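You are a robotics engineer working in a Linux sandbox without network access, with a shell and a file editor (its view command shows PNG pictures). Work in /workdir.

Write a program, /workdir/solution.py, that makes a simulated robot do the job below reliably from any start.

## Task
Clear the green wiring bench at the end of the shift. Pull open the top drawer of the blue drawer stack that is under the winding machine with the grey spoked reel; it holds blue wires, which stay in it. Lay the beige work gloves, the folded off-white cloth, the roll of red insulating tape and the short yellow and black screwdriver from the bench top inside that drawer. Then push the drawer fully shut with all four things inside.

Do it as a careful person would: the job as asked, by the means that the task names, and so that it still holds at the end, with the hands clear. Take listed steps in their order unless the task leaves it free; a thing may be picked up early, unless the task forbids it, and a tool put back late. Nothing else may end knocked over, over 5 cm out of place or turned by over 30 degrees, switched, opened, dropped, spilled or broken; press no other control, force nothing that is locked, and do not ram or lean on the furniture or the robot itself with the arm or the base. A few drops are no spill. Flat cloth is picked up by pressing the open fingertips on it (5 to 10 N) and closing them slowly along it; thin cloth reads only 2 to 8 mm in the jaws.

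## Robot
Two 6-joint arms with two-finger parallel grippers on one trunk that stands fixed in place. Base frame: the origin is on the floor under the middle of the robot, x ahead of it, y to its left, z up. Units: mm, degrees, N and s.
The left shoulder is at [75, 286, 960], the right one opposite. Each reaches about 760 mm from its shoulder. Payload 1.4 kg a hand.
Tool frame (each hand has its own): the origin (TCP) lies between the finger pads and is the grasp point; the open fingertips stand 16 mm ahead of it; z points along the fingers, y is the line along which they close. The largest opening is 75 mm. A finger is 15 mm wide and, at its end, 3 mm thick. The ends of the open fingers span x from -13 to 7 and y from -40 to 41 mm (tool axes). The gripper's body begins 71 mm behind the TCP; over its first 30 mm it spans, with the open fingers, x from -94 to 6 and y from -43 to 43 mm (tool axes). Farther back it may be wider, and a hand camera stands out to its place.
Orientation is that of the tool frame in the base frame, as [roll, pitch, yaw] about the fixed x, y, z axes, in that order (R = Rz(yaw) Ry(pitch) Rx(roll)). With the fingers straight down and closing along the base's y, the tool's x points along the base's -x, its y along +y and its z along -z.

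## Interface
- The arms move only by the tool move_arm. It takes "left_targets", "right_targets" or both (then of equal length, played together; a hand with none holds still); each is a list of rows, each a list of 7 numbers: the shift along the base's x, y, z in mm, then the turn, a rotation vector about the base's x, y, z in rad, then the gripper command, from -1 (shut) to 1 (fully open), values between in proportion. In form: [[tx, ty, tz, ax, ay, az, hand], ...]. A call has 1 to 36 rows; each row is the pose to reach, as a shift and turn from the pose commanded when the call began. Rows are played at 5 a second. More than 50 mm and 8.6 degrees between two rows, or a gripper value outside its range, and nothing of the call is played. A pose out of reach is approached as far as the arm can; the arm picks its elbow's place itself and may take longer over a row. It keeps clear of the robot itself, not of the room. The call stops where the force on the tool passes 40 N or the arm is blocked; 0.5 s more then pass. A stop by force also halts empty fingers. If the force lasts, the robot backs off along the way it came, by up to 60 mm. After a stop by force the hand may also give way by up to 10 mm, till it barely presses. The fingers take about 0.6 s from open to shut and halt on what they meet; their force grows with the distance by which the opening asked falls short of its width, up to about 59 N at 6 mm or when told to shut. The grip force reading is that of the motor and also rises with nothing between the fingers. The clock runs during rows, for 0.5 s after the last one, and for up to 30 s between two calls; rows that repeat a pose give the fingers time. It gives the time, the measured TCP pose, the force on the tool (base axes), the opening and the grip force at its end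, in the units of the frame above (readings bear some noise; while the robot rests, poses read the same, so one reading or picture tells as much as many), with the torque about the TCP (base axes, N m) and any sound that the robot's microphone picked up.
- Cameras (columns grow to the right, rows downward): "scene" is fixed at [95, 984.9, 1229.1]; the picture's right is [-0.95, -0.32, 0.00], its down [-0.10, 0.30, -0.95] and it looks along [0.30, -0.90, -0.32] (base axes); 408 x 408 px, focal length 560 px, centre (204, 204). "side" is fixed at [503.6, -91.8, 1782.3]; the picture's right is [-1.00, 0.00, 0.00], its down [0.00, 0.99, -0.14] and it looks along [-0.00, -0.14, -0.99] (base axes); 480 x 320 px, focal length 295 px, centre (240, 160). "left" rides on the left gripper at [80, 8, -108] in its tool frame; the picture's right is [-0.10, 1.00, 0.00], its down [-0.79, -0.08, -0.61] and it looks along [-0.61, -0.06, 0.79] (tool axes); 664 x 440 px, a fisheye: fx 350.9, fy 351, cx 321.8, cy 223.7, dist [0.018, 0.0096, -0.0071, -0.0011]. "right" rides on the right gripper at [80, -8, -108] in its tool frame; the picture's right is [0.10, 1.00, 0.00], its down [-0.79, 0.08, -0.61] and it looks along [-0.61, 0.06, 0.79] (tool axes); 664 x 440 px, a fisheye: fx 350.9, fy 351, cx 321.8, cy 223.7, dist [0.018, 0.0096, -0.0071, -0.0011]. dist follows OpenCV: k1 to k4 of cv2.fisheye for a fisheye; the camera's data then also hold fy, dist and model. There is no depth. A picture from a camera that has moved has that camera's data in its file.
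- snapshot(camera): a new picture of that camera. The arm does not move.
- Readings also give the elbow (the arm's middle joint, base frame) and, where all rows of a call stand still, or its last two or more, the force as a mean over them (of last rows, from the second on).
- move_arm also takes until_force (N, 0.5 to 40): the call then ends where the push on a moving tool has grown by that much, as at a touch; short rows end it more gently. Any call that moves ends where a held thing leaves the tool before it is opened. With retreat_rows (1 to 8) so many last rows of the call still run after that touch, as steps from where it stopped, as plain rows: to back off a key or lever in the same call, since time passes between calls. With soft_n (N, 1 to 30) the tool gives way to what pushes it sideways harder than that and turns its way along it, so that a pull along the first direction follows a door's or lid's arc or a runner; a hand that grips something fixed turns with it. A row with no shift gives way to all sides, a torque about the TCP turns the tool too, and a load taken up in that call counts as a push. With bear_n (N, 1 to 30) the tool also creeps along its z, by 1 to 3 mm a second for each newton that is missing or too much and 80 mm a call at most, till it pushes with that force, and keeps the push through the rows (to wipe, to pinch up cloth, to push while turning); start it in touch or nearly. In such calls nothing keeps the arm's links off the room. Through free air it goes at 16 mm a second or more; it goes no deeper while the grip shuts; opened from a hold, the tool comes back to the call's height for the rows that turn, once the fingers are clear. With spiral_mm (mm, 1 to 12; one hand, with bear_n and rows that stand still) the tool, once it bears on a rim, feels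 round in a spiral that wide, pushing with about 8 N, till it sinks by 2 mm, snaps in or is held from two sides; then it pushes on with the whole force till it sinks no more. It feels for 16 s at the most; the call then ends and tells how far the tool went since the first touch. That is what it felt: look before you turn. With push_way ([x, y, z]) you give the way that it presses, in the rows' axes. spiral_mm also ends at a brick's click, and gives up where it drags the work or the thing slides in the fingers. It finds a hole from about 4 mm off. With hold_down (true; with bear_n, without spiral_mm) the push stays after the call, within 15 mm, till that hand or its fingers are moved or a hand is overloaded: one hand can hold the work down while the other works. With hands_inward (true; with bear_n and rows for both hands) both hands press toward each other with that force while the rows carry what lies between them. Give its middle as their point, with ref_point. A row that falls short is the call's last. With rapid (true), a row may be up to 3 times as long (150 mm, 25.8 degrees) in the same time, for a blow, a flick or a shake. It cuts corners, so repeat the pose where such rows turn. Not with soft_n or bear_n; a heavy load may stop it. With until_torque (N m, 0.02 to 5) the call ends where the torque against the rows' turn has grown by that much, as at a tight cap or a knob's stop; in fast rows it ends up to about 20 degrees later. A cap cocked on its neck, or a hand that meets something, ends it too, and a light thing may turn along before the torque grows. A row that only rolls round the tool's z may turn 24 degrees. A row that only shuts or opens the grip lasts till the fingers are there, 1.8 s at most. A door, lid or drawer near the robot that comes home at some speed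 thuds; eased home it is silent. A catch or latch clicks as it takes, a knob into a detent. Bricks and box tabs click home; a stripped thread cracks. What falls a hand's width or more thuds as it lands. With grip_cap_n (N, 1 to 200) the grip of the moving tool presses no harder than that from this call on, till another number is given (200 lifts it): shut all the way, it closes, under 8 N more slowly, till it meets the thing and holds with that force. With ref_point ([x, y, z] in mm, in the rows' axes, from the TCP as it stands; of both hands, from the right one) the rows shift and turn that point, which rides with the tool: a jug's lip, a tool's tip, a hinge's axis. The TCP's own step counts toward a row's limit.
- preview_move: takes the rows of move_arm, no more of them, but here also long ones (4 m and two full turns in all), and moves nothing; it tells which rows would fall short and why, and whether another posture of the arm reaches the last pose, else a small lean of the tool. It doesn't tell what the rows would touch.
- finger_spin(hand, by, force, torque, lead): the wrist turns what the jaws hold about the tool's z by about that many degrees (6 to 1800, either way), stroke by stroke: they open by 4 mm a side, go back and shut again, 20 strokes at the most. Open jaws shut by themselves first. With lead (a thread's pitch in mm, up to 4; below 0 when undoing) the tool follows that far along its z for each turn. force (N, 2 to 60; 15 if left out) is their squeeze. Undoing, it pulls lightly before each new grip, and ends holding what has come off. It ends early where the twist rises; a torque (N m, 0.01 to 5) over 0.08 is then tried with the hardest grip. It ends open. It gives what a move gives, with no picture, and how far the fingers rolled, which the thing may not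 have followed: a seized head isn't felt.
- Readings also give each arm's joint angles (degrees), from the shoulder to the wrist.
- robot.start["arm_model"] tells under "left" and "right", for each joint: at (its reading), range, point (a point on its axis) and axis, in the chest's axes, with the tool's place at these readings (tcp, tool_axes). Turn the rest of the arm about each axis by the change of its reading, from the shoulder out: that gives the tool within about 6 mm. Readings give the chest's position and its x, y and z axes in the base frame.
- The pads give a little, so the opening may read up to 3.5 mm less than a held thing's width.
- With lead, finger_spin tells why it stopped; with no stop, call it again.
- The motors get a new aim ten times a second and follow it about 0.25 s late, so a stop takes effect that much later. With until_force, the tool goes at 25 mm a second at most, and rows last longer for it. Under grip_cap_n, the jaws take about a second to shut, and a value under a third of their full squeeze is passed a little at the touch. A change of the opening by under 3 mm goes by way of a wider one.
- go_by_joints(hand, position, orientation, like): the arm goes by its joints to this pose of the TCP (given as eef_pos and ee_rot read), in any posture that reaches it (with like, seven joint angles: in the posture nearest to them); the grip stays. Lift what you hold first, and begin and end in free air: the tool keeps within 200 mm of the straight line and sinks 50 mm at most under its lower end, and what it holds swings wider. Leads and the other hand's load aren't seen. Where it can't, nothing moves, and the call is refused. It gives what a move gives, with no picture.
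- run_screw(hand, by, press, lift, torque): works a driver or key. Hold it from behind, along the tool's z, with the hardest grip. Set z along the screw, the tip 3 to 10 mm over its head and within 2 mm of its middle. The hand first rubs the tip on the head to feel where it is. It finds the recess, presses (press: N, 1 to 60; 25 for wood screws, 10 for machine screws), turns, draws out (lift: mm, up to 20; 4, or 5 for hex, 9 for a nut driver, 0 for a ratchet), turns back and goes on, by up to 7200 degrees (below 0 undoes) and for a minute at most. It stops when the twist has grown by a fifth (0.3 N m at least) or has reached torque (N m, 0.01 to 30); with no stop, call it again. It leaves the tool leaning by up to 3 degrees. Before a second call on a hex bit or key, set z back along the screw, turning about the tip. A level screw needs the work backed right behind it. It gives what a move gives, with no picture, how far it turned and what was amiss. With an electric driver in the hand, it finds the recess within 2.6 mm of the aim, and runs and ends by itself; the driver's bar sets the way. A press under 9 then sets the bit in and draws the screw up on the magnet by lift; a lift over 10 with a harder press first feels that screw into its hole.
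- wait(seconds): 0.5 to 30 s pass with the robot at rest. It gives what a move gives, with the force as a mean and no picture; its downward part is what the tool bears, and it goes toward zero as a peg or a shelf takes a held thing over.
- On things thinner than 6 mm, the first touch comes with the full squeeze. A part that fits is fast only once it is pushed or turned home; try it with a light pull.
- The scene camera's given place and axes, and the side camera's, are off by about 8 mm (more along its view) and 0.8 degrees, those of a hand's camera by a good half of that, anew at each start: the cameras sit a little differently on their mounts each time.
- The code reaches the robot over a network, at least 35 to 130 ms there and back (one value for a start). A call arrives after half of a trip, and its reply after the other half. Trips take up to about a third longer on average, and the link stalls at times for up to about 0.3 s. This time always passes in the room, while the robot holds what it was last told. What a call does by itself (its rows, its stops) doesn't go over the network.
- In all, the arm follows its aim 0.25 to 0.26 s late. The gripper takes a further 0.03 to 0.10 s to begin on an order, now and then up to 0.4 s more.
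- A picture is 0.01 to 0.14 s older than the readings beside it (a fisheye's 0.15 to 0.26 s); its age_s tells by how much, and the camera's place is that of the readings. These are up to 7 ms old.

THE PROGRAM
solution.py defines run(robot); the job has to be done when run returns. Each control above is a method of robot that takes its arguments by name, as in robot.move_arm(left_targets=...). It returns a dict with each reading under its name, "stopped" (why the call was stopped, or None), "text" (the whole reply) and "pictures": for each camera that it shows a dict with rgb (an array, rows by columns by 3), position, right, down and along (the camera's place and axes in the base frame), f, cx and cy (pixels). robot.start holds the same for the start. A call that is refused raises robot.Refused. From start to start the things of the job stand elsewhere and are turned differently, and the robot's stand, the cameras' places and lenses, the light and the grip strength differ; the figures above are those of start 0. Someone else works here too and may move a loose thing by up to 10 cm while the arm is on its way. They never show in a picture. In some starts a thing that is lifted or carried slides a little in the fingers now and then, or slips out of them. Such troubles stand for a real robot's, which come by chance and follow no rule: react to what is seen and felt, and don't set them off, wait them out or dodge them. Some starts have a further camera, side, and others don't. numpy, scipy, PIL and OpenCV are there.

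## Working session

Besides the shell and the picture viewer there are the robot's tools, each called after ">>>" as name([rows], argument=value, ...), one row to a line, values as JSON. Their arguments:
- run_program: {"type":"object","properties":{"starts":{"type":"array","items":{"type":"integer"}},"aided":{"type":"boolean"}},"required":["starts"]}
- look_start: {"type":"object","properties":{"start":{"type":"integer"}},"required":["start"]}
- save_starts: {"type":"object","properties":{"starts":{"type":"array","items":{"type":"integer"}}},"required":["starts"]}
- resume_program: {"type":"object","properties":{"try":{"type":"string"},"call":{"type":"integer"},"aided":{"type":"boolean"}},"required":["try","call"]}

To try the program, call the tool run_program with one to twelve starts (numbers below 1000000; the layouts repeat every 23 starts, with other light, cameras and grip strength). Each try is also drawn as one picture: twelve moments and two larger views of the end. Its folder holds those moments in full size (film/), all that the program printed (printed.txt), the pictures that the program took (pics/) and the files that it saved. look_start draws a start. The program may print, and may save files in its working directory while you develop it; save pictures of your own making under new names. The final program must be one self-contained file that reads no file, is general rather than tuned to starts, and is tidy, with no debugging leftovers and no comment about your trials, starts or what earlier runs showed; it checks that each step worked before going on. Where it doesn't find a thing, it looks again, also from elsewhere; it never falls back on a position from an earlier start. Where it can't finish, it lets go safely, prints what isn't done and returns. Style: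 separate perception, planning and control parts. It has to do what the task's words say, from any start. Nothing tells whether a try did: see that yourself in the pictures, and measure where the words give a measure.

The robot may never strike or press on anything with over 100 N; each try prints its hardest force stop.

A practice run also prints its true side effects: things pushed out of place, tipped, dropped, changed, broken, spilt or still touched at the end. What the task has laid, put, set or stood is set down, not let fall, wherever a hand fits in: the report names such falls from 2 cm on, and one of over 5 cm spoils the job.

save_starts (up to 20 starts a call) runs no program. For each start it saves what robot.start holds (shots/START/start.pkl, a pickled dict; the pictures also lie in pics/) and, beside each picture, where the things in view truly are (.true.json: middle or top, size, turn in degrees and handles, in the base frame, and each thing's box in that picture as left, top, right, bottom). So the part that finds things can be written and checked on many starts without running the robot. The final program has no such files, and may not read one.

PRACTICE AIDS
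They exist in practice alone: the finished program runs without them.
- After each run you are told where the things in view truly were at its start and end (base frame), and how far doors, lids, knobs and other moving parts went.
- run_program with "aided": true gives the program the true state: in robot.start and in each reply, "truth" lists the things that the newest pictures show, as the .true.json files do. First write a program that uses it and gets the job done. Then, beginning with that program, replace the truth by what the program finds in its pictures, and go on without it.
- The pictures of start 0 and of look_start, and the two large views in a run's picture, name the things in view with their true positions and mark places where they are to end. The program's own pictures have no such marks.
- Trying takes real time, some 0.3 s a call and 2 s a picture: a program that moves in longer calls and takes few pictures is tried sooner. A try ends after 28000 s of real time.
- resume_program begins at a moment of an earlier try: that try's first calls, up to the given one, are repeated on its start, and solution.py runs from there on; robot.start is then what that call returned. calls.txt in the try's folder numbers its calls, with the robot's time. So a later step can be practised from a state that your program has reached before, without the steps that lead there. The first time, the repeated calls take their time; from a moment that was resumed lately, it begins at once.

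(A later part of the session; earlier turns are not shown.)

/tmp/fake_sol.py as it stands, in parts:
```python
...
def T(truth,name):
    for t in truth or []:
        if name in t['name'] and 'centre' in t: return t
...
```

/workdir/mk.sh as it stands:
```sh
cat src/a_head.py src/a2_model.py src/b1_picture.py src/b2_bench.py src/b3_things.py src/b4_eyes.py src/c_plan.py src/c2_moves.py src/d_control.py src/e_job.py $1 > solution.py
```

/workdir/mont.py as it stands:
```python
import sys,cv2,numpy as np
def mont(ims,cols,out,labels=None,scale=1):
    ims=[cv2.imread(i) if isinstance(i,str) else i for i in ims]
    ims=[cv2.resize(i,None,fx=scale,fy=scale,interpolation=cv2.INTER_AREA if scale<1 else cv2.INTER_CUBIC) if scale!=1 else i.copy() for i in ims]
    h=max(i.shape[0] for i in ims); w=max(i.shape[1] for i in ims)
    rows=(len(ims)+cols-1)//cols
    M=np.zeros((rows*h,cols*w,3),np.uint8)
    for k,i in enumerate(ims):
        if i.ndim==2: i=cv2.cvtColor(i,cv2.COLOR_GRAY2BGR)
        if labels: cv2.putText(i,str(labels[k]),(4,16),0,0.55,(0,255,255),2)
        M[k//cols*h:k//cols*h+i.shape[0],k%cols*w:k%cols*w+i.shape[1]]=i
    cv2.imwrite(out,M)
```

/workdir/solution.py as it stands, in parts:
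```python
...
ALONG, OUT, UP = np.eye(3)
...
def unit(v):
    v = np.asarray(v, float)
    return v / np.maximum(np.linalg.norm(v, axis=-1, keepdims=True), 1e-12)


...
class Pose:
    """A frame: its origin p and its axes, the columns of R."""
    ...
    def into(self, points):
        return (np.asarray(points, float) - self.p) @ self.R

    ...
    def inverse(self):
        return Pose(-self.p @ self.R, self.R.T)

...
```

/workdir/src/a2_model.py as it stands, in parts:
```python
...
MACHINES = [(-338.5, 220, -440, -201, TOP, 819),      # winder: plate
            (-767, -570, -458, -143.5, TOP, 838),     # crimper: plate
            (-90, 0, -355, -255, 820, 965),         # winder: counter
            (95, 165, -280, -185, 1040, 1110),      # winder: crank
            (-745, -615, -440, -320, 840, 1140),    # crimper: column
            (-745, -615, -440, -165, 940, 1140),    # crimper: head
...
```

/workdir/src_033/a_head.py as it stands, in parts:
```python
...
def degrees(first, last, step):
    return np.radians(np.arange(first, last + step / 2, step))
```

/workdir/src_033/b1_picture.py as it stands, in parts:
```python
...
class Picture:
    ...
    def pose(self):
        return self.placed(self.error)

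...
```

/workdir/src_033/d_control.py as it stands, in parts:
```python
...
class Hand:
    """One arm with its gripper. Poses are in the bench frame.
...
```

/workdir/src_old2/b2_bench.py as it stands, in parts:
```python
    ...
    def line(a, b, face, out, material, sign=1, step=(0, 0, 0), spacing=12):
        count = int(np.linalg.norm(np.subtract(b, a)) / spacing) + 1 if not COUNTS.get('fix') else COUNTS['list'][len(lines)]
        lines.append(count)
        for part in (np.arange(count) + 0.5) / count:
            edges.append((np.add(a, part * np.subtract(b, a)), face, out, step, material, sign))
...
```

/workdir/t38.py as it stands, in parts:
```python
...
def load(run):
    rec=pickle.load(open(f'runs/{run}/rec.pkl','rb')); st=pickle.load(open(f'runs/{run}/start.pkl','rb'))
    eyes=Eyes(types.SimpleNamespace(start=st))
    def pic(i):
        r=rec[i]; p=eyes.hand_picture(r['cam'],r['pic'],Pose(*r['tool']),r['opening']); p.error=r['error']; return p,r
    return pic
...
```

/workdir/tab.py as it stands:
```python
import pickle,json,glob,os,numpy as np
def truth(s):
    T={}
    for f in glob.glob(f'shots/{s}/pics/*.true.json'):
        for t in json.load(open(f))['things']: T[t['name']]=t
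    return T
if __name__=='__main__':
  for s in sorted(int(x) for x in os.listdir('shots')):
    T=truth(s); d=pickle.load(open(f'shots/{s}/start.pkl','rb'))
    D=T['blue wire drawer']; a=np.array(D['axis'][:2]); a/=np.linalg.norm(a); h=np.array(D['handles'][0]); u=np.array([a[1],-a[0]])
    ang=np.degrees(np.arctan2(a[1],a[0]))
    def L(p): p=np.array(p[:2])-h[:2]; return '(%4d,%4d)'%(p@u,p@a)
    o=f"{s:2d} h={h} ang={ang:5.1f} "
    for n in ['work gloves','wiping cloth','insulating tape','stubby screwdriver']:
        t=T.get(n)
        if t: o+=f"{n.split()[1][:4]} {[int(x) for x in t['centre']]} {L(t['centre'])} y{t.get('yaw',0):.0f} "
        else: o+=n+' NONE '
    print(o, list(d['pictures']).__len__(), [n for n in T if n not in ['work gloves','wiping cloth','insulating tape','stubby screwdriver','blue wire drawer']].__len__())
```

```bash
cd /workdir && cat runs/033_start243/printed.txt; grep -n -i "stop\|force" runs/033_start243/calls.txt | cut -c1-260 | head -20; echo; grep -n -i "stop\|force" runs/033_start250/calls.txt | cut -c1-260 | head -20; cat src/d_control.py
```

```text
the right arm was stopped: stopped in row 16 (right hand): the force on the tool passed its limit at 40 N (the readings are from after the stop); the commanded pose is now the measured one
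the right arm was stopped: stopped in row 4 (right hand): the force on the tool passed its limit at 45 N (the readings are from after the stop); the commanded pose is now the measured one
the screwdriver has moved
The bench is cleared and the drawer is shut.

# =============================================================================
# Control
# =============================================================================

class Hand:
    """One arm with its gripper. Poses are in the bench frame.

    aim is where the tool is told to be, pose where it is: as read, and mended by what its camera has
    found to be amiss with the readings. Of that, the joints' zeros hold everywhere; the remnant holds
    near the last look, and doubt grows to 1 as the hand goes away from there.
    """
    MAX_ROWS = 36

    def __init__(self, robot, side, base, readings):
        self.robot, self.side, self.base = robot, side, base
        self.arm = Arm(robot.start, side, base)
        self.width = FULL_OPENING
        self.held, self.load, self.least_opening = None, NO_LOAD, 0.0
        self.missed = set()     # what it has failed to grip
        self.zeros_covariance, self.remnant, self.doubt = ZEROS_SPREAD @ ZEROS_SPREAD.T, np.zeros(6), 1.0
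        self.note(readings)
        self.aim = self.pose

    def note(self, readings):
        self.read = self.base @ read_tool(readings, self.side)
        self.opening = readings[f"{self.side}_opening"]
        self.force = self.base.R @ readings[f"{self.side}_ft_force"]

    def error(self, pose):
        """The move from the tool's reading to the tool, near a pose."""
        return self.arm.jacobian(pose) @ self.arm.zeros + self.remnant

    @property
    def pose(self):
        return self.read.moved(self.error(self.read))

    @property
    def posture(self):
        return self.arm.posture(self.read) + self.arm.zeros

    @property
    def spread(self):
        """How far the pose may still be off."""
        jacobian = self.arm.jacobian(self.read)
        return self.doubt * np.linalg.cholesky(jacobian @ self.zeros_covariance @ jacobian.T + REMNANT_SPREAD ** 2)

    def mend(self, error, learn):
        """Take the pose to be off by a further move. A good look from a new place tells of the zeros, too."""
        self.remnant = self.remnant + error
        if learn and self.doubt == 1:
            jacobian = self.arm.jacobian(self.read)
            gain = self.zeros_covariance @ jacobian.T @ np.linalg.inv(self.spread @ self.spread.T)
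            self.zeros_covariance -= gain @ jacobian @ self.zeros_covariance
            self.arm.zeros += gain @ self.remnant
            self.remnant -= jacobian @ gain @ self.remnant
        self.aim, self.doubt = self.pose, 0.5

    def play(self, poses, widths=None, **options):
        """Run through poses, a row each."""
        widths = [self.width] * len(poses) if widths is None else widths
        for first in range(0, len(poses), self.MAX_ROWS):
            part, before = slice(first, first + self.MAX_ROWS), self.posture
            start, *goals = (pose.moved(-self.error(pose)) for pose in [self.aim, *poses[part]])
            rows = [[*(goal.p - start.p) @ self.base.R, *turn_vector(goal.R @ start.R.T) @ self.base.R,
                     2 * width / FULL_OPENING - 1] for goal, width in zip(goals, widths[part])]
            reply = self.robot.move_arm(**{f"{self.side}_targets": np.round(rows, 5).tolist()}, **options)
            self.note(reply)
            self.aim, self.width = poses[part][-1], widths[part][-1]
            self.doubt = min(self.doubt + travel(before, self.posture) / 500, 1.0)
            stopped, short = reply["stopped"], any("out of reach" in key for key in reply)
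            if short and self.pose.gap(self.aim)[0] > 40:
                stopped = stopped or "it cannot go that way"
            if stopped or short:
                self.aim = self.pose
            if self.held and self.opening < self.least_opening:
                name, self.held, self.load = self.held, None, NO_LOAD
                raise Setback(f"the {name} slipped from the fingers")
            if stopped:
                raise (Bump if "force" in stopped else Setback)(f"the {self.side} arm was stopped: {stopped}")

    def along(self, goals, step=20.0, **options):
        """Go in straight lines through some poses."""
        poses = [self.aim]
        for goal in goals:
            start = poses[-1]
            distance, angle = start.gap(goal)
            count = int(max(distance / step, angle / 0.09)) + 1
            poses += [start.toward(goal, (i + 1) / count) for i in range(count)]
        self.play(poses[1:], **options)

    def shift(self, shift, step=20.0, **options):
        self.along([self.aim.shifted(shift)], step, **options)

    def press(self, way, free, most, due=None, give=5.5, step=7.0):
        """Go along way until the tool stands against something. Returns by how much it is held back, or 0.

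        Friction swamps light forces, so a touch is told from how far the tool trails its aim. The
        first stretch is free of touch. Short of the point where the touch is due, it takes more
        to tell one from a joint that sticks.
        """
        self.shift(free * way, 8.0 if free < 60 else 14.0)
        trails, pushes = [(self.aim.p - self.pose.p) @ way], [-self.force @ way]
        for _ in range(int(np.ceil((most - free) / step))):
            off, goal = self.pose.p - self.aim.p, self.aim.shifted(step * way)
            if not self.held:
                self.aim = self.aim.shifted((off - (off @ way) * way) / 2)
            try:
                self.along([goal], 9.0 if step > 5 else 3.0)
            except Bump:
                return 1.0
            trails.append((self.aim.p - self.pose.p) @ way)
            pushes.append(-self.force @ way)
            held_back, stalls = trails[-1] - min(trails[-4:]), trails[-1] - trails[-2] > 0.7 * step
            harder = pushes[-1] - min(pushes[0], pushes[-2] if stalls else np.inf)
            early = due is not None and (due - self.pose.p) @ way > 8
            if stalls and held_back > (2.6 * step if early else give) or harder > 11:
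                return max(held_back, 1.0)
        return 0.0

    def follow(self, route, step=35.0):
        """Go along a route of postures, easing in and out."""
        self.remnant, self.doubt = np.zeros(6), 1.0
        self.aim = self.pose
        f = self.arm.frames(np.vstack([between(a, b, 3.0) for a, b in zip(route, route[1:])]))
        turns = np.linalg.norm(turn_vector(f["R"][1:] @ np.swapaxes(f["R"][:-1], 1, 2)), axis=1)
        shifts = np.linalg.norm(np.diff(f["p"], axis=0), axis=1)
        rows = np.r_[0, np.cumsum(np.maximum(shifts / step, turns / 0.11))]
        speeds = np.ones(int(rows[-1]) + 2)
        speeds[[0, -1]] = 0.5
        marks = np.searchsorted(rows, np.cumsum(speeds) / speeds.sum() * rows[-1]).clip(0, len(rows) - 1)
        self.play([Pose(f["p"][i], f["R"][i]) for i in marks])

    def settle(self, goal, tolerance=1.5, tries=2):
        """Take up what the soft joints leave between the aim and the pose."""
        for _ in range(tries):
            distance, angle = self.pose.gap(goal)
            if distance < tolerance and angle < 0.02:
                break
            self.aim = self.pose
            self.along([goal])
        self.aim = goal

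    def set_width(self, width, rows=2):
        if width != self.width:
            self.play([self.aim] * rows, [width] * rows)

    def grip(self, name, force, rows=5):
        """Shut the fingers on a thing with a force at the most, and check that they hold it."""
        widths = np.linspace(self.width, 0, rows) if rows > 5 else np.zeros(rows)
        self.play([self.aim] * rows, list(widths), grip_cap_n=force)
        self.least_opening, most = GRIPS[name]
        if not self.least_opening < self.opening < most:
            self.missed.add(name)
            raise Setback(f"the fingers did not get the {name}")
        self.held, self.least_opening = name, 0.6 * self.least_opening

    def let_go(self, width):
        self.held, self.load = None, NO_LOAD
        self.set_width(min(width, FULL_OPENING), 3)


def read_tool(reply, side):
    rotation = Rotation.from_euler("xyz", reply[f"{side}_ee_rot"], degrees=True)
    return Pose(np.array(reply[f"{side}_eef_pos"]), rotation.as_matrix())
```

```bash
cd /workdir && ls runs/033_start243/pics | grep png | tr '\n' ' '; ls runs/034_start243 runs/035_start243; sed -n 70,100p runs/033_start243/calls.txt | cut -c1-200; cat vw.py | head -40
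```

```text
000_left.png 000_right.png 000_scene.png 000_side.png 005_left.png 009_left.png 021_left.png 025_left.png 028_left.png 031_left.png 035_left.png 074_left.png 080_right.png 085_right.png 089_right.png 106_right.png 115_right.png 119_right.png 123_right.png 136_right.png 139_right.png 142_right.png 156_right.png 178_right.png 182_right.png 187_right.png 191_right.png 204_right.png 224_right.png 229_left.png 232_left.png 261_left.png runs/034_start243:
calls.txt
film
film.png
now.png
pics
printed.txt
solution.py

runs/035_start243:
calls.txt
film
film.png
now.png
pics
printed.txt
solution.py
70 141.6 s move_arm
71 142.3 s move_arm
72 142.4 s snapshot
73 143.7 s move_arm
74 144.5 s move_arm
75 145.2 s move_arm
76 146.4 s move_arm
77 147.2 s move_arm
78 147.9 s move_arm
79 148.7 s move_arm
80 149.4 s move_arm
81 150.4 s move_arm
82 151.4 s move_arm
83 155.2 s move_arm
84 158.9 s move_arm
85 168.1 s move_arm
86 168.2 s snapshot
87 169.5 s move_arm
88 172.3 s move_arm
89 175.9 s move_arm
90 177.2 s move_arm
91 180.4 s move_arm
92 184.1 s move_arm
93 185.4 s move_arm
94 185.5 s snapshot
95 193.1 s move_arm
96 194.9 s move_arm
97 194.9 s snapshot
98 197.1 s move_arm
99 197.9 s move_arm
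100 198.6 s move_arm
import sys,glob
from mont import mont
d=sorted(glob.glob('runs/%s*'%sys.argv[1]))[-1]
f=sorted(glob.glob(d+'/pics/*.png')); f=[x for x in f if '/000_' not in x]
if len(sys.argv)>2: f=eval('f[%s]'%sys.argv[2]) if ':' in sys.argv[2] else [x for x in f if int(x.split('/')[-1].split('_')[0]) in eval('[%s]'%sys.argv[2])]
sc=float(sys.argv[3]) if len(sys.argv)>3 else 0.7
mont(f,int(sys.argv[4]) if len(sys.argv)>4 else 4,'v/a.png',[x.split('/')[-1][:-4] for x in f],sc)
print(len(f))
```

```bash
cd /workdir && python vw.py 033_start243 "80,85" 1.0 2; cat runs/034_start243/printed.txt | head -30; cat runs/035_start243/printed.txt | head -30; cat runs/035_start243/solution.py | tail -30; ls runs/035_start243/pics runs/034_start243/pics; OMP_NUM_THREADS=1 python t50.py
```

```text
2
{'stopped': 'stopped in row 16 (right hand): the force on the tool passed its limit at 40 N (the readings are from after the stop); the commanded pose is now the measured one', 'clock': 128.8, 'right_eef_pos': [370.9, -535.4, 992.9], 'right_ee_rot': [175.4, 22.9, 140.9], 'right_ft_force': [2.0, -1.8, 1.2], 'right_moment': [0.0, 0.03, -0.03], 'right_opening': 75.0, 'right_grasp_force': 0.0, 'right_joint angles': [-39.1, 14.2, 0.0, 86.1, 56.7, 85.4, 0.0], 'right_elbow': [126.1, -354.1, 1215.9], "right joints allow a turn about the tool's z of": [120.0, -120.0]}
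{'stopped': 'stopped in row 4 (right hand): the force on the tool passed its limit at 45 N (the readings are from after the stop); the commanded pose is now the measured one', 'clock': 133.2, 'right_eef_pos': [375.0, -533.5, 999.1], 'right_ee_rot': [179.5, 20.1, 132.0], 'right_ft_force': [0.9, 0.4, 1.0], 'right_moment': [0.05, 0.11, -0.06], 'right_opening': 75.0, 'right_grasp_force': 0.0, 'right_joint angles': [-36.3, 17.7, 0.0, 79.6, 62.9, 93.5, 11.0], 'right_elbow': [141.1, -359.1, 1211.9], "right joints allow a turn about the tool's z of": [110.0, -130.0]}
import numpy as np
from PIL import Image
def run(robot):
    r=robot.start
    print({k:v for k,v in r.items() if k.startswith('right') or k in('clock','stopped')})
    ims=[]
    for c in ('scene','side','right'):
        try: ims.append(Image.fromarray(robot.snapshot(camera=c)['pictures'][c]['rgb']))
        except Exception as e: print(e)
    im=Image.new('RGB',(sum(i.width for i in ims),440)); x=0
    for i in ims: im.paste(i,(x,0)); x+=i.width
    im.save('now.png')
runs/034_start243/pics:
079_scene.json
079_scene.png
080_side.json
080_side.png
081_right.json
081_right.png

runs/035_start243/pics:
084_scene.json
084_scene.png
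085_side.json
085_side.png
086_right.json
086_right.png
base [-390.  431.    0.]
switch [-640. -216. 1030.]
button [-710. -221. 1035.]
ram [-670. -287.  925.]
tool [-507. -210.  993.] [-39.  76.  72.  71.   5.   0.]
(-745, -615, -440, -320, 840, 1140) [(23, [-557.0, -255.0, 1079.0, 11.0], 76), (10, [-540.0, -257.0, 1100.0, 14.0], 84), (25, [-561.0, -230.0, 1060.0, 14.0], 91), (29, [-555.0, -222.0, 1033.0, 12.0], 103)]
(-745, -615, -440, -165, 940, 1140) [(27, [-564.0, -201.0, 1047.0, 14.0], 37), (25, [-561.0, -230.0, 1060.0, 14.0], 40), (23, [-557.0, -255.0, 1079.0, 11.0], 47), (29, [-555.0, -222.0, 1033.0, 12.0], 48)]
(-665, -595, -540, -270, 1120, 1400) [(10, [-540.0, -257.0, 1100.0, 14.0], 46), (23, [-557.0, -255.0, 1079.0, 11.0], 47), (9, [-519.0, -224.0, 1178.0, 38.0], 51), (19, [-517.0, -205.0, 1120.0, 38.0], 64)]
tool [-502. -211.  999.] [-36.  72.  66.  77.  -4.  11.]
(-745, -615, -440, -320, 840, 1140) [(23, [-555.0, -251.0, 1087.0, 11.0], 81), (10, [-537.0, -258.0, 1106.0, 14.0], 86), (25, [-555.0, -225.0, 1069.0, 14.0], 98), (29, [-550.0, -216.0, 1042.0, 12.0], 111)]
(-745, -615, -440, -165, 940, 1140) [(25, [-555.0, -225.0, 1069.0, 14.0], 46), (27, [-554.0, -195.0, 1058.0, 14.0], 47), (23, [-555.0, -251.0, 1087.0, 11.0], 49), (29, [-550.0, -216.0, 1042.0, 12.0], 53)]
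(-665, -595, -540, -270, 1120, 1400) [(23, [-555.0, -251.0, 1087.0, 11.0], 45), (10, [-537.0, -258.0, 1106.0, 14.0], 47), (25, [-555.0, -225.0, 1069.0, 14.0], 65), (9, [-497.0, -232.0, 1184.0, 38.0], 67)]
```

View /workdir/v/a.png

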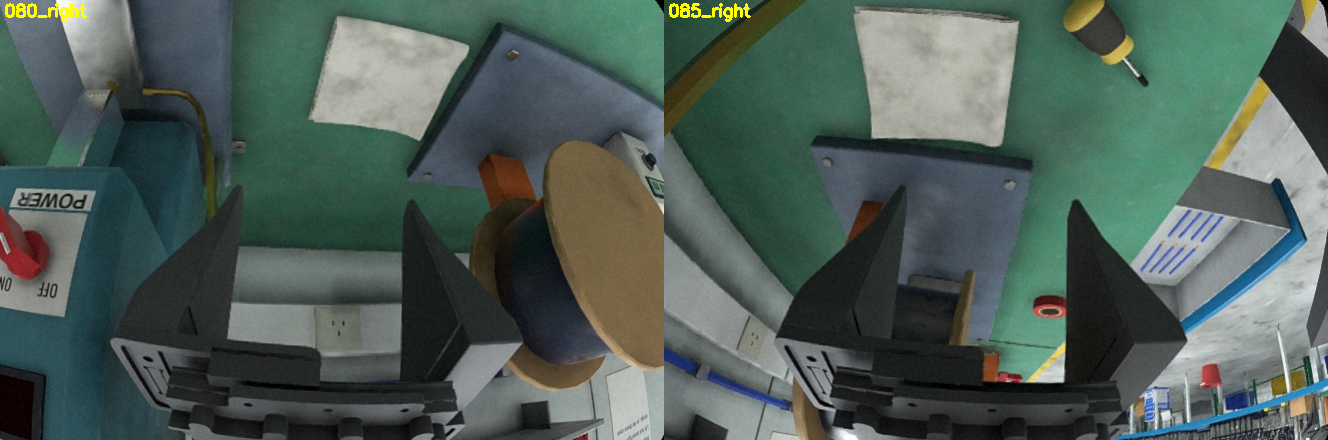

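```bash
cd /workdir && cat src/x_dev.py; cat fake.py; cat f.sed; grep -n "MACHINES\|REELS" src/*.py
```

```text
import pickle, time, traceback
np.set_printoptions(precision=1, suppress=True, linewidth=220)
REC=[]
def T(truth,name):
    for t in truth or []:
        if name in t['name'] and 'centre' in t: return t
def true_base(truth):
    D=T(truth,'drawer'); a=unit(D['axis']); h=np.array(D['handles'][0])-a*D['now']; h[2]=0
    return Pose(h,np.array([[a[1],-a[0],0],a,UP]).T).inverse()
def tplace(t,B,n):
    c=B.out(t['centre'])
    if n=='screwdriver': ax=unit((c-B.out(t['handles'][0]))*[1,1,0]); return np.r_[(c-22*ax)[:2],bearing(ax)]
    if n=='cloth': o=B.out(t['corners']); return np.r_[c[:2],bearing(o[1]-o[0])]
    return np.r_[c[:2],bearing(B.R@heading(np.radians(t['yaw']))) if n=='gloves' else 0]
class Spy:
    """logs calls and records pictures"""
    def __init__(s,robot):
        s.r=robot; s.start=robot.start; s.Refused=robot.Refused; s.last=robot.start; s.n=0; s.job=None
        s.truth={}; s.keep(robot.start); s.base=true_base(s.truth.values()) if T(s.truth.values(),'drawer') else None
    def keep(s,r):
        for t in r.get('truth') or []:
            if 'centre' in t: s.truth[t['name']]=t
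        s.wires=[t for t in r.get('truth') or [] if t['name']=='motor wire' and t['centre'][2]<700] or getattr(s,'wires',[])
    def move_arm(s,**k):
        r=s.r.move_arm(**k); s.last=r; s.n+=1; s.keep(r)
        side='left' if 'left_targets' in k else 'right'; B=s.job.base
        rows=k[side+'_targets']; p=B@read_tool(r,side)
        F=np.array(r.get(side+'_mean force',r[side+'_ft_force']))
        ex=[a+':'+str(b)[:60] for a,b in r.items() if not a.startswith(('left_','right_','chest')) and a not in ('text','truth','pictures','clock','stopped','stops so far') and "allow" not in a and "stopped" not in a]
        print(f"{'!' if r['stopped'] or ex else ' '} #{s.n} {r['clock']:.0f}s {side[0]} n{len(rows)} d={B.R@rows[-1][:3]} p={p.p} F={B.R@F} o={r[side+'_opening']} g={r[side+'_grasp_force']:.0f}",(r["stopped"] or "")[:90],*ex)
        return r
    def snapshot(s,camera):
        r=s.r.snapshot(camera=camera); s.n+=1; s.keep(r); s.shot=r
        return r
    def __getattr__(s,k): return getattr(s.r,k)
def show(spy,name):
    t=T(spy.truth.values(),name); B=spy.base
    if not t or not B: return ''
    if name=='cloth': return f"true {B.out(t['centre'])} top {t['top_z']} open {t['lies_open']}"
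    return f"true {B.out(t['centre'])} tilt {t['tilt']} {t['foot_top_z']}"
def wrapm(cls,name,after=None,before=None):
    f=getattr(cls,name)
    def g(self,*a,**k):
        if before: before(self,*a,**k)
        r=f(self,*a,**k)
        if after: after(self,r,*a,**k)
        return r
    setattr(cls,name,g)
def _look_before(self,hand,*a): self._pre=(hand.pose,hand.doubt,self.drawn)
def _look(self,p,hand,*a):
    spy=self.robot; D=T(spy.truth.values(),'drawer')
    REC.append(dict(n=spy.n,cam=hand.side,pic=spy.shot['pictures'][hand.side],truth=list(spy.truth.values()),tool=self._pre[0],doubt=self._pre[1],drawn=self._pre[2],opening=hand.opening,things={k:(t.pose.p,t.pose.R) for k,t in self.things.items()},error=p.error,held=hand.held))
    REC[-1]['tool']=(self._pre[0].p,self._pre[0].R); REC[-1]['read']=(hand.read.p,hand.read.R); REC[-1]['zeros']=hand.arm.zeros.copy()
    print(f"  look {len(REC)-1} #{spy.n} {hand.side[0]} at {hand.pose.p.round()} fits {FITS[0]} d {np.degrees(p.error[:3])} {p.error[3:]} sum {np.degrees(hand.error(hand.read)[:3])} {hand.error(hand.read)[3:]} drawn {self.drawn:.1f}",D['now'] if D else '')
def _sight(self,found,p,names):
    spy=self.robot; out=''
    for n in found:
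        th=self.things[n]; me=np.r_[th.middle[:2],bearing(th.axis)]; out+=f' {n} ({me[0]:.0f} {me[1]:.0f} {np.degrees(me[2]):.0f})'
        t=T(spy.truth.values(),n)
        if t and spy.base: e=me-tplace(t,spy.base,n); out+=' e(%.0f %.0f %.0f)'%(e[0],e[1],np.degrees(wrap(e[2],th.shape.symmetry or 1e-9)))
    print('    sight',out,'' if len(names)>1 or found else 'NOT '+names[0])
wrapm(Worker,'look',_look,_look_before); wrapm(Worker,'sight',_sight)
wrapm(Hand,'press',lambda s,r,*a,**k:print('    press','%.1f'%r,s.pose.p,'aim',s.aim.p))
wrapm(Hand,'grip',lambda s,r,n,*a,**k:print('    grip',n,s.opening))
wrapm(Job,'put_away',lambda s,r,n:print('   laid',n,np.round(s.laid[n][:4]),show(s.robot,n)),lambda s,n:print('==',n,'#%d'%s.robot.n,s.robot.last['clock']))
for _n in ('open_drawer','slide_drawer','shut_drawer','drag','search_bench','search_drawer'): wrapm(Job,_n,None,lambda s,*a,_n=_n,**k:print('--',_n,*a[:1],'#%d'%s.robot.n))
FITS=[0]
def _logf(name,fmt):
    f=globals()[name]
    def g(*a,**k):
        r=f(*a,**k); fmt(r,*a); return r
    globals()[name]=g
_logf('align',lambda r,*a:FITS.__setitem__(0,r[1]))
def _area(p,n,d):
    return top_view(p,TELLTALES[n][0],np.add(open_floor(d,12)[:4],(0,0,-50,0)),FLOOR+12,bench_solids(d))[1].sum()*16
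SPY=[]
def _wires():
    s=SPY[0]; D=T(s.truth.values(),'drawer')
    return ' '.join('(%.0f %.0f t%.0f)'%(*(s.base.out(t['centre'])-D['now']*OUT)[:2],t['tilt']) for t in s.wires) if s.base else ''
_logf('find_in_drawer',lambda r,p,n,d:print('    in drawer',n,p and _area(p,n,d),r and np.round(r[:4]),_wires()))
_logf('still_there',lambda r,*a:print('    still',r))
DEPTH=[0]
def _plan(name):
    f=globals()[name]
    def g(room,arm,*a,**k):
        DEPTH[0]+=1; r=f(room,arm,*a,**k); DEPTH[0]-=1
        if r and not DEPTH[0]: print('   ',name,'%.1f'%r.cost,*(['>%.0f'%np.degrees(bearing(r.poses[-1].R@a[1].R.T@a[0].axis))] if name=='plan_set_down' else []),'s%.0f'%min(arm.postures(P.p,P.R)[1] for P in r.poses),np.r_[r.poses[-1].p.round(),round(90-abs(np.degrees(wrap(bearing(r.poses[-1].R[:,1])+np.pi/2,np.pi))))],np.degrees(arm.posture(r.poses[-1])).round())
        return r
    globals()[name]=g
for _n in ('plan_pull','plan_slide','plan_drawer','plan_gloves','plan_transfer','plan_pinch','plan_drag','plan_set_down','plan_spread'): _plan(_n)
_init=Worker.__init__
def _init2(self,robot):
    robot.job=self; SPY[:]=[robot]; _init(self,robot); print('base',self.base.p,np.degrees(bearing(self.base.R[:,0])).round(1),robot.base and robot.base.p)
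Worker.__init__=_init2
_run=run
def run(robot):
    spy=Spy(robot); pickle.dump(robot.start,open('start.pkl','wb'))
    with open('log.txt','w') as f, contextlib.redirect_stdout(f):
        try: _run(spy); print('clock',spy.last['clock'],'calls',spy.n)
        except Exception: print(traceback.format_exc())
        finally: pickle.dump(REC,open('rec.pkl','wb'))
    print(*[l for l in open('log.txt') if l[0] not in ' -=b'][-14:],sep='')
"""kinematic stand-in for the robot and the cameras, to try the planning offline"""
import sys,pickle,copy,types,os
os.system('sh mk.sh src/x_dev.py; cp solution.py /tmp/fake_sol.py') if len(sys.argv)<4 else 0
exec(open('/tmp/fake_sol.py').read())
from tab import truth
class Fake:
    class Refused(Exception): pass
    def __init__(s,n):
        s.start=pickle.load(open(f'shots/{n}/start.pkl','rb')); s.start['truth']=list(truth(n).values())
        s.r={k:v for k,v in s.start.items() if k.startswith(('left_','right_','clock'))}; s.r['stopped']=None
    def move_arm(s,**k):
        side='left' if 'left_targets' in k else 'right'; rows=np.array(k[side+'_targets'])
        assert len(rows)<=36 and np.linalg.norm(np.diff(np.vstack([np.zeros(7),rows])[:,:3],axis=0),axis=1).max()<=50
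        Rs=Rotation.from_rotvec(np.vstack([np.zeros(7),rows])[:,3:6]); assert (Rs[1:]*Rs[:-1].inv()).magnitude().max()<0.15
        P=read_tool(s.r,side); row=rows[-1].copy()
        s.r=dict(s.r); s.r[side+'_eef_pos']=P.p+row[:3]; s.r[side+'_ee_rot']=Rotation.from_matrix(turn(row[3:6])@P.R).as_euler('xyz',degrees=True)
        s.r[side+'_opening']=max((row[6]+1)*37.5,W[0]); s.r['clock']+=len(rows)*.2+.5
        return s.r
W=[0]; PL={}; MOD=eval(sys.argv[2]) if len(sys.argv)>2 else {}
Eyes.__init__=lambda s,r:None
def fb(s):
    B=s.robot.base; PL.clear()
    for n in THINGS: PL[n]=tplace(T(s.robot.truth.values(),n),B,n)+MOD.get(n,0)
    return B,s.robot.start
Worker.find_base=fb
Job.see_wires=lambda s:s.laid.update(wires=s.search_drawer('wires',3))
Worker.look=lambda s,h,*a:None
def sight(s,p,names):
    for n in names: s.things[n]=Thing(level_pose([*PL[n][:2],TOP],PL[n][2]),SHAPES[n][0])
    return list(names)
Worker.sight=sight
still_there=lambda *a:True
find_in_drawer=lambda p,n,d:(-142,142,d-212,d-106,FLOOR,611)
def press(s,way,free,most,*a,**k):
    d=35 if way[2]<-.9 else free+25
    if way[2]<-.9 and s.held: d=most-30
    s.shift(d*way); s.shift(5*way); return 5.0
Hand.press=press
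_g=Hand.grip
def grip(s,n,*a,**k): W[0]=np.mean(GRIPS[n]); _g(s,n,*a,**k); W[0]=W[0]
Hand.grip=grip
_l=Hand.let_go
def lg(s,w): W[0]=0; _l(s,w)
Hand.let_go=lg
_sb=Job.search_bench
def sb(s,n,*a,**k):
    if n in s.things: PL[n][:2]=s.things[n].middle[:2]; print('   now at',PL[n])
    return _sb(s,n,*a,**k)
Job.search_bench=sb
if __name__=='__main__':
    import io
    for n in eval(sys.argv[1]):
        f=io.StringIO(); t0=time.time(); W[0]=0
        with contextlib.redirect_stdout(f):
            try: spy=Spy(Fake(n)); _run(spy); print('clock %.0f'%spy.last['clock'])
            except Exception as e: print('   ERR',repr(e),traceback.format_exc().splitlines()[-6:-1])
        open(f'/tmp/fake{n}.txt','w').write(f.getvalue())
        L=[l.strip() for l in f.getvalue().splitlines() if not l.startswith(('  #','==','--','base','    grip','   laid'))]
        print(n,'%.0fs'%(time.time()-t0),' | '.join(l.split(' [')[0].replace('plan_','')+(' ['+l.split(' [')[1] if l.startswith(('plan_set','plan_spr','now')) else '') for l in L),flush=True)
s/The bench is cleared and the drawer is shut./OK/; s/\. / /g; s/  */ /g; s/set_down/sd/g; s/drawer/dr/g; s/gloves/gl/g
src/a2_model.py:28:MACHINES = [(-338.5, 220, -440, -201, TOP, 819),      # winder: plate
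src/a2_model.py:36:REELS = [(-228, 1000, 112, -385, -245), (125, 1000, 108, -385, -265)]   # x, z, radius, y, y
src/b2_bench.py:24:    reels = [(x - radius, x + radius, back, front, z - radius, z + radius) for x, z, radius, back, front in REELS]
src/b2_bench.py:25:    return FURNITURE[:2] + MACHINES + reels + [moved_box(box, drawn * OUT) for box in DRAWER]
src/b2_bench.py:33:              (box_corners(MACHINES[0]), "green", -1, False), (box_corners(MACHINES[1]), "green", -1, False),
src/c2_moves.py:203:    gaps = np.min([box_distance(sweeps, box) for box in MACHINES + room.things], 0).min(-1)
src/c_plan.py:142:        gaps = [box_distance(points, box) for box in FURNITURE + MACHINES + self.things]
src/c_plan.py:143:        gaps += [reel_distance(points, reel) for reel in REELS]
```

```bash
cd /workdir && cat > src/x_path.py <<'EOF'

import pickle
np.set_printoptions(precision=0, suppress=True, linewidth=220)
_play = Hand.play
BUMPS = []
class Done(BaseException): pass
def play(self, poses, widths=None, **o):
    before = self.pose
    try:
        _play(self, poses, widths, **o)
    except Bump as b:
        print('BUMP', b, 'from', before.p, 'now', self.pose.p, 'zeros', np.degrees(self.arm.zeros))
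        BUMPS.append(dict(poses=[(P.p, P.R) for P in poses], before=(before.p, before.R), now=(self.pose.p, self.pose.R),
                          read=(self.read.p, self.read.R), zeros=self.arm.zeros.copy(), base=(self.base.p, self.base.R), opening=self.opening))
        pickle.dump(BUMPS, open('bumps.pkl', 'wb'))
        if len(BUMPS) == 2: raise Done
        raise
Hand.play = play
_run = run
def run(robot):
    pickle.dump(robot.start, open('start.pkl', 'wb'))
    try: _run(robot)
    except Done: pass
EOF
sh mk.sh src/x_path.py; python -c "import solution"
```

```text
(no output)
```

>>> run_program(starts=[243])

```text
start 243: the program ran to its end; ended at 381 s after 219 calls; force stops 0; side effects: none; picture: runs/036_start243/film.png
truly, at the start (base frame, mm): blue wire drawer middle [732.0, -181.0, 641.0], slid to 0.0 (shut 0.0, open 400.0); work gloves middle [450.0, -263.0, 813.0], turned 45.0 degrees; wiping cloth middle [495.0, -538.0, 803.0], its own corners [[494.0, -631.0, 801.0], [499.0, -627.0, 803.0], [496.0, -625.0, 804.0], [491.0, -625.0, 806.0]], 27% lying open; insulating tape middle [648.0, -111.0, 809.0], turned 105.0 degrees; stubby screwdriver middle [353.0, -480.0, 816.0], turned 98.0 degrees; terminal crimper power switch middle [281.0, -634.0, 1030.0], turned to 0.0 degrees (shut 0.0, open 90.0); lead coiler zero button middle [723.0, -242.0, 870.0], slid to -0.0 (shut 0.0, open 4.0); terminal crimper crimp button middle [235.0, -687.0, 1035.0], slid to -0.0 (shut 0.0, open 4.0)
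truly, at the end (base frame, mm): blue wire drawer middle [731.0, -180.0, 641.0], slid to 1.3 (shut 0.0, open 400.0); work gloves middle [869.0, -236.0, 632.0], turned 38.0 degrees; wiping cloth middle [806.0, -175.0, 630.0], its own corners [[752.0, -127.0, 607.0], [769.0, -147.0, 607.0], [803.0, -145.0, 607.0], [801.0, -157.0, 612.0]], 25% lying open; insulating tape middle [665.0, -306.0, 614.0], turned 47.0 degrees; stubby screwdriver middle [701.0, -346.0, 621.0], turned 41.0 degrees; terminal crimper power switch middle [281.0, -634.0, 1030.0], turned to 0.0 degrees (shut 0.0, open 90.0); terminal crimper crimp button middle [235.0, -687.0, 1035.0], slid to -0.0 (shut 0.0, open 4.0); terminal crimper ram middle [310.0, -706.0, 925.0], slid to -0.0 (shut 0.0, open 22.0); motor wire middle [-59.0, -788.0, 807.0], turned -135.0 degrees; motor wire middle [-37.0, -808.0, 807.0], turned -132.0 degrees; motor wire middle [-16.0, -828.0, 807.0], turned -137.0 degrees; wire tray middle [-28.0, -820.0, 807.0], turned -135.0 degrees; motor wire middle [5.0, -853.0, 807.0], turned -138.0 degrees
truly, parts that move: blue wire drawer slides from 0 (shut) to 400 (open) mm: 0 at the start, 0 to 376.4 on the way, 1.3 at the end; terminal crimper power switch turns from 0 (shut) to 90 (open) degrees: 0 at the start, 0 to 0 on the way, 0 at the end; lead coiler zero button slides from 0 (shut) to 4 (open) mm: -0 at the start, -0 to -0 on the way, -0 at the end; terminal crimper crimp button slides from 0 (shut) to 4 (open) mm: -0 at the start, -0 to -0 on the way, -0 at the end; terminal crimper ram slides from 0 (shut) to 22 (open) mm: -0 at the start, -0 to -0 on the way, -0 at the end; gland drawer slides from 0 (shut) to 400 (open) mm: 0 at the start, 0 to 0 on the way, 0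 at the end; bearing heater power switch turns from 0 (shut) to 90 (open) degrees: 0 at the start, 0 to 0 on the way, 0 at the end; lead coiler crank turns from 0 (shut) to 360 (open) degrees: 0 at the start, 0 to 0 on the way, 0 at the end
the screwdriver has moved
The bench is cleared and the drawer is shut.
```

```bash
cd /workdir && sh mk.sh && cmp solution.py final_033.py.txt && cat > t51.py <<'EOF'
import pickle,json,glob,numpy as np,importlib.util,sys,cv2
sp=importlib.util.spec_from_file_location('s','solution.py'); s=importlib.util.module_from_spec(sp); sys.modules['s']=s; sp.loader.exec_module(s)
from s import *
from tab import truth
def base(n):
    D=[t for t in truth(n).values() if 'blue wire drawer' in t['name']][0]
    a=unit(D['axis']); h=np.array(D['handles'][0])-a*D['now']; h[2]=0
    return Pose(h,np.array([[a[1],-a[0],0],a,UP]).T).inverse()
def proj(pic,B,P):
    p=B.into(P)-np.array(pic['position']); x,y,z=(p@np.array(pic[k]) for k in('right','down','along'))
    return np.stack([pic['cx']+pic['f']*x/z,pic['cy']+pic['f']*y/z],-1),z
if __name__=='__main__':
    out=[]
    for d in sorted(glob.glob('shots/*'),key=lambda d:int(d.split('/')[1])):
        n=int(d.split('/')[1]); st=pickle.load(open(d+'/start.pkl','rb'))
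        try: B=base(n)
        except Exception: continue
        for c in('scene','side'):
            pic=st['pictures'].get(c)
            if not pic: continue
            uv,z=proj(pic,B,np.array([[-600,-300,1100.],[-600,-400,1400],[-600,-300,850]]))
            h,w=pic['rgb'].shape[:2]
            ok=((uv>0)&(uv<[w,h])).all(1)
            if ok.sum()>=2: print(n,c,B.out(pic['position']).round(),ok,round(pic['f']/z[0],2))
EOF
python t51.py | head -70
```

```text
0 scene [ 324. 1061. 1229.] [ True False  True] 0.35
1 scene [ 670.  282. 1090.] [ True False  True] 0.35
3 scene [ 663.  274. 1199.] [ True False  True] 0.36
3 side [-471.    8. 2105.] [ True False  True] 0.46
4 scene [ 636.  264. 1179.] [ True False  True] 0.4
4 side [-190.   69. 1782.] [ True False  True] 0.39
5 scene [ 555.  479. 1039.] [ True False  True] 0.33
5 side [ -96.  167. 1758.] [ True False  True] 0.35
6 scene [ 596.  425. 1038.] [ True False  True] 0.32
6 side [-246.  159. 1760.] [ True False  True] 0.46
7 scene [ 530.  975. 1110.] [ True False  True] 0.34
7 side [ -90.  260. 2097.] [ True False  True] 0.35
8 scene [ 762.  311. 1237.] [ True False  True] 0.28
9 scene [ 591.  344. 1216.] [ True False  True] 0.36
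10 scene [ 431.  598. 1181.] [ True False  True] 0.37
11 scene [ 489.  511. 1145.] [ True False  True] 0.35
12 scene [ 584.  384. 1114.] [ True False  True] 0.37
13 scene [ 534.  958. 1169.] [ True False  True] 0.34
14 scene [ 636.  898. 1118.] [ True False  True] 0.33
15 scene [ 731.  394. 1084.] [ True False  True] 0.36
16 scene [ 499. 1017. 1101.] [ True False  True] 0.33
17 scene [ 302.  733. 1050.] [ True False  True] 0.38
17 side [-495.   24. 2094.] [ True False  True] 0.46
18 side [-208.  240. 2119.] [ True False  True] 0.39
19 scene [ 736.  739. 1240.] [ True False  True] 0.34
19 side [-322.   74. 1763.] [ True False  True] 0.44
20 scene [ 808.  216. 1110.] [ True  True  True] 0.25
21 scene [ 488.  597. 1008.] [ True False  True] 0.33
22 scene [ 605.  332. 1180.] [ True False  True] 0.39
23 scene [ 203.  771. 1040.] [ True False  True] 0.38
23 side [-269.   68. 1773.] [ True False  True] 0.38
24 scene [ 672.  249. 1135.] [ True False  True] 0.36
25 scene [ 598.  460. 1028.] [ True False  True] 0.35
26 scene [ 574.  519. 1054.] [ True False  True] 0.35
27 scene [ 774.  750. 1163.] [ True False  True] 0.33
27 side [-324.   63. 1771.] [ True False  True] 0.47
28 scene [ 908.  373. 1365.] [ True False  True] 0.35
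28 side [ -71. -321. 1738.] [ True False  True] 0.56
29 scene [ 649.  850. 1170.] [ True False  True] 0.34
29 side [-144.  193. 2123.] [ True False  True] 0.38
30 scene [ 867.  557. 1233.] [ True False  True] 0.34
31 scene [ 438.  650. 1019.] [ True False  True] 0.36
31 side [-132.  110. 1784.] [ True False  True] 0.38
32 scene [ 590.  354. 1208.] [ True False  True] 0.36
33 scene [ 310.  731. 1068.] [ True False  True] 0.38
33 side [-248.   33. 2136.] [ True False  True] 0.42
34 scene [ 631.  282. 1147.] [ True False  True] 0.36
34 side [-185.  222. 1732.] [ True False  True] 0.38
35 scene [ 645.  234. 1139.] [ True False  True] 0.39
35 side [-253.   56. 1771.] [ True False  True] 0.47
36 scene [ 503.  533. 1093.] [ True False  True] 0.37
37 scene [ 358.  692. 1005.] [ True False  True] 0.35
38 scene [ 702.  277. 1040.] [ True False  True] 0.34
39 scene [ 448. 1049. 1096.] [ True False  True] 0.34
39 side [ -15.  309. 2080.] [ True False  True] 0.33
```

```bash
cd /workdir && cat > t52.py <<'EOF'
from t51 import *
import itertools
def edges(b):
    C=np.array(list(itertools.product(b[0:2],b[2:4],b[4:6])),float)
    return [(C[i],C[j]) for i in range(8) for j in range(i) if bin(i^j).count('1')==1]
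def tile(n,c,boxes,K=3,half=260):
    st=pickle.load(open(f'shots/{n}/start.pkl','rb')); B=base(n); pic=st['pictures'][c]
    im=cv2.resize(np.ascontiguousarray(pic['rgb'][...,::-1]),None,fx=K,fy=K,interpolation=cv2.INTER_CUBIC)
    for b in boxes:
        for a,e in edges(b):
            uv,_=proj(pic,B,np.array([a,e])); uv=((uv+.5)*K).astype(int); cv2.line(im,tuple(map(int,uv[0])),tuple(map(int,uv[1])),(255,0,255),1)
    uv,_=proj(pic,B,np.array([[-620,-320,1100.]])); u,v=((uv[0]+.5)*K).astype(int)
    im=cv2.copyMakeBorder(im,400,400,400,400,0)
    t=im[v+400-330:v+400+330,u+400-half:u+400+half].copy(); cv2.putText(t,f'{n} {c}',(5,20),0,.6,(0,255,255),2); return t
if __name__=='__main__':
    L=eval(sys.argv[1]); T=[tile(n,c,MACHINES[4:7] if len(sys.argv)<3 else eval(sys.argv[2])) for n,c in L]
    cv2.imwrite('v/a.png',np.vstack([np.hstack(T[i:i+3]) for i in range(0,len(T),3)]))
EOF
python t52.py "[(23,'scene'),(17,'scene'),(35,'scene'),(3,'side'),(28,'side'),(27,'side')]"
```

```text
(no output)
```

View /workdir/v/a.png

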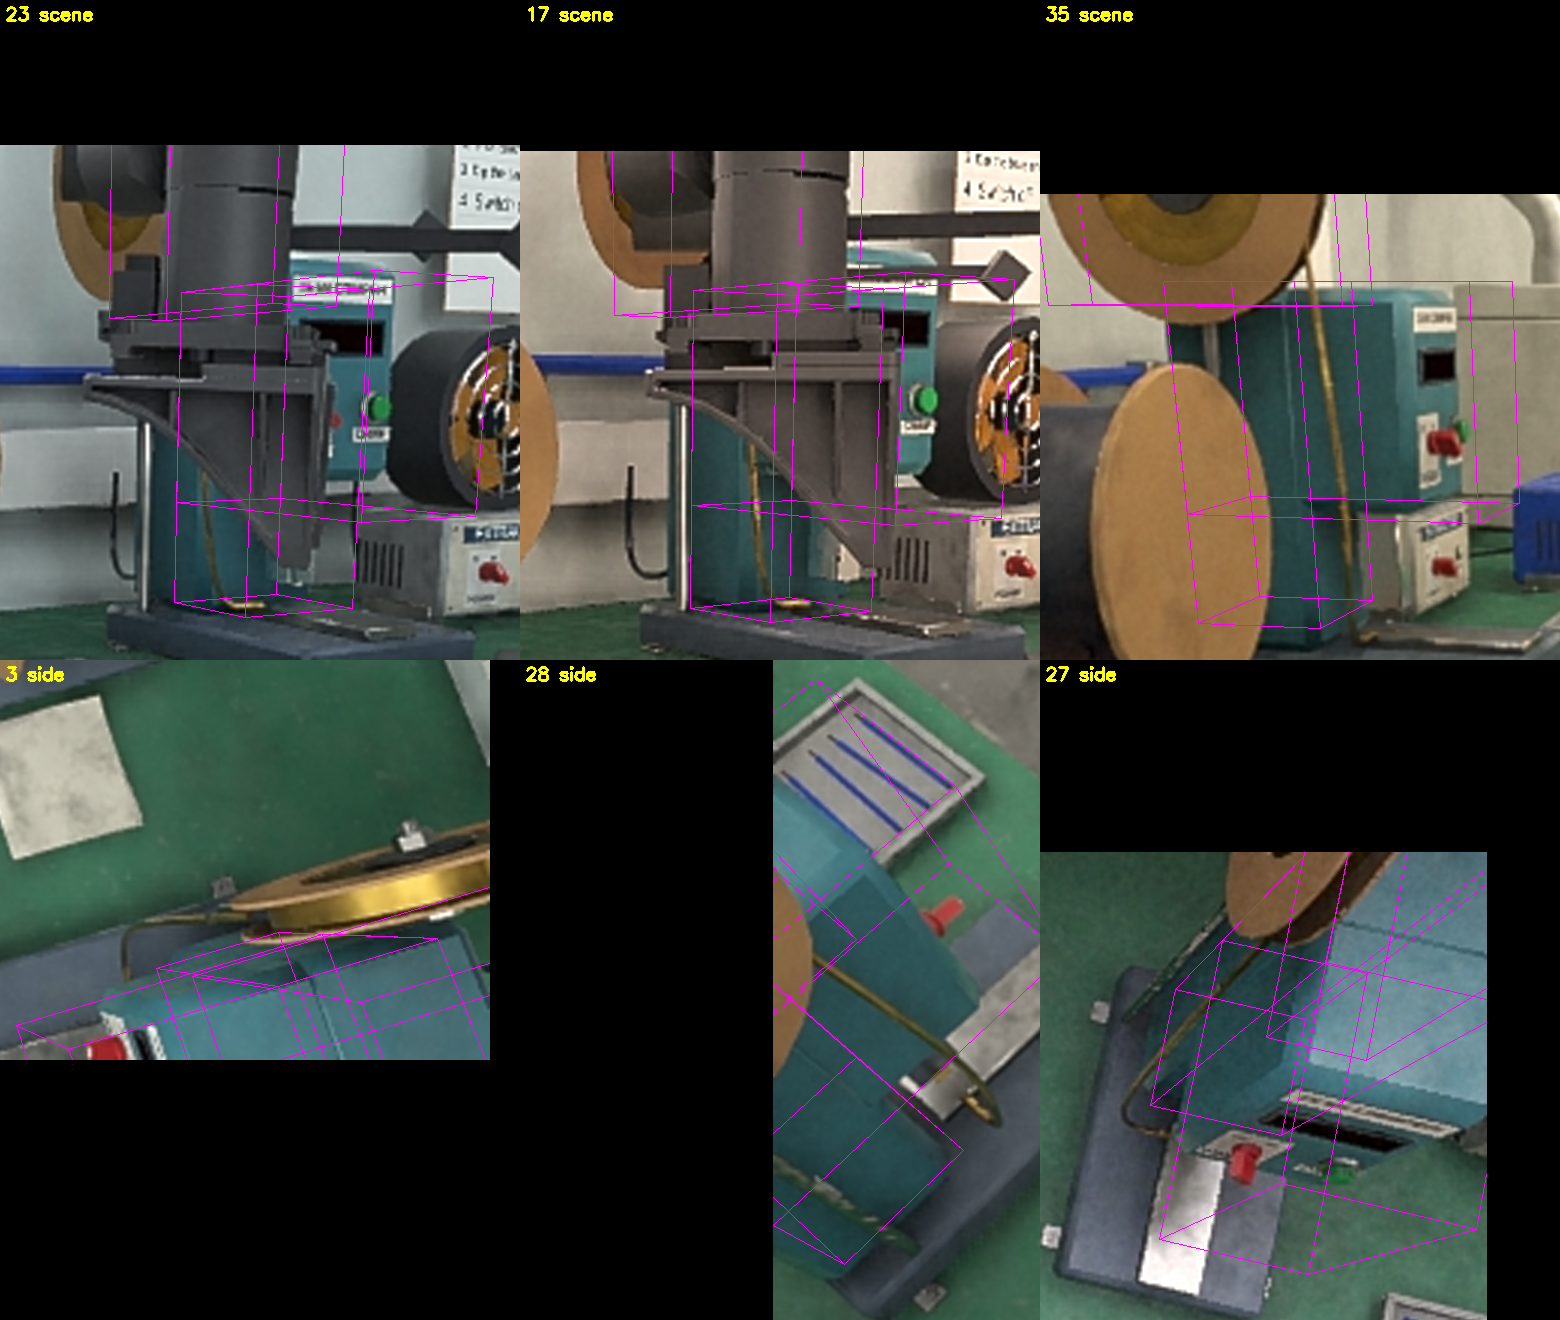

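```bash
cd /workdir && cat > t53.py <<'EOF'
from t51 import *
def tile(n,c,curves,K=3,half=260,hh=330,mid=(-590,-340,1100.)):
    st=pickle.load(open(f'shots/{n}/start.pkl','rb')); B=base(n); pic=st['pictures'][c]
    im=cv2.resize(np.ascontiguousarray(pic['rgb'][...,::-1]),None,fx=K,fy=K,interpolation=cv2.INTER_CUBIC)
    for C in curves:
        uv,_=proj(pic,B,np.array(C,float)); uv=((uv+.5)*K).astype(np.int32); cv2.polylines(im,[uv],False,(255,0,255),1)
    uv,_=proj(pic,B,np.array([mid])); u,v=((uv[0]+.5)*K).astype(int)
    im=cv2.copyMakeBorder(im,600,600,600,600,0)
    t=im[v+600-hh:v+600+hh,u+600-half:u+600+half].copy(); cv2.putText(t,f'{n} {c}',(5,20),0,.6,(0,255,255),2); return t
def circ(x,y,z,r): a=np.linspace(0,2*np.pi,60); return np.c_[x+0*a,y+r*np.cos(a),z+r*np.sin(a)]
if __name__=='__main__':
    L=eval(sys.argv[1]); T=[tile(n,c,eval(sys.argv[2]),hh=260) for n,c in L]
    cv2.imwrite('v/a.png',np.vstack([np.hstack(T[i:i+3]) for i in range(0,len(T),3)]))
EOF
python t53.py "[(20,'scene'),(28,'scene'),(35,'scene'),(3,'side'),(17,'side'),(33,'side'),(0,'scene'),(19,'scene'),(7,'side')]" "[circ(-570,-410,1240,125),circ(-596,-410,1240,125),[(-583,-300,1200),(-583,-290,860),(-630,-287,850)],[(-583,-410,840),(-583,-410,1240)]]"
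```

```text
(no output)
```

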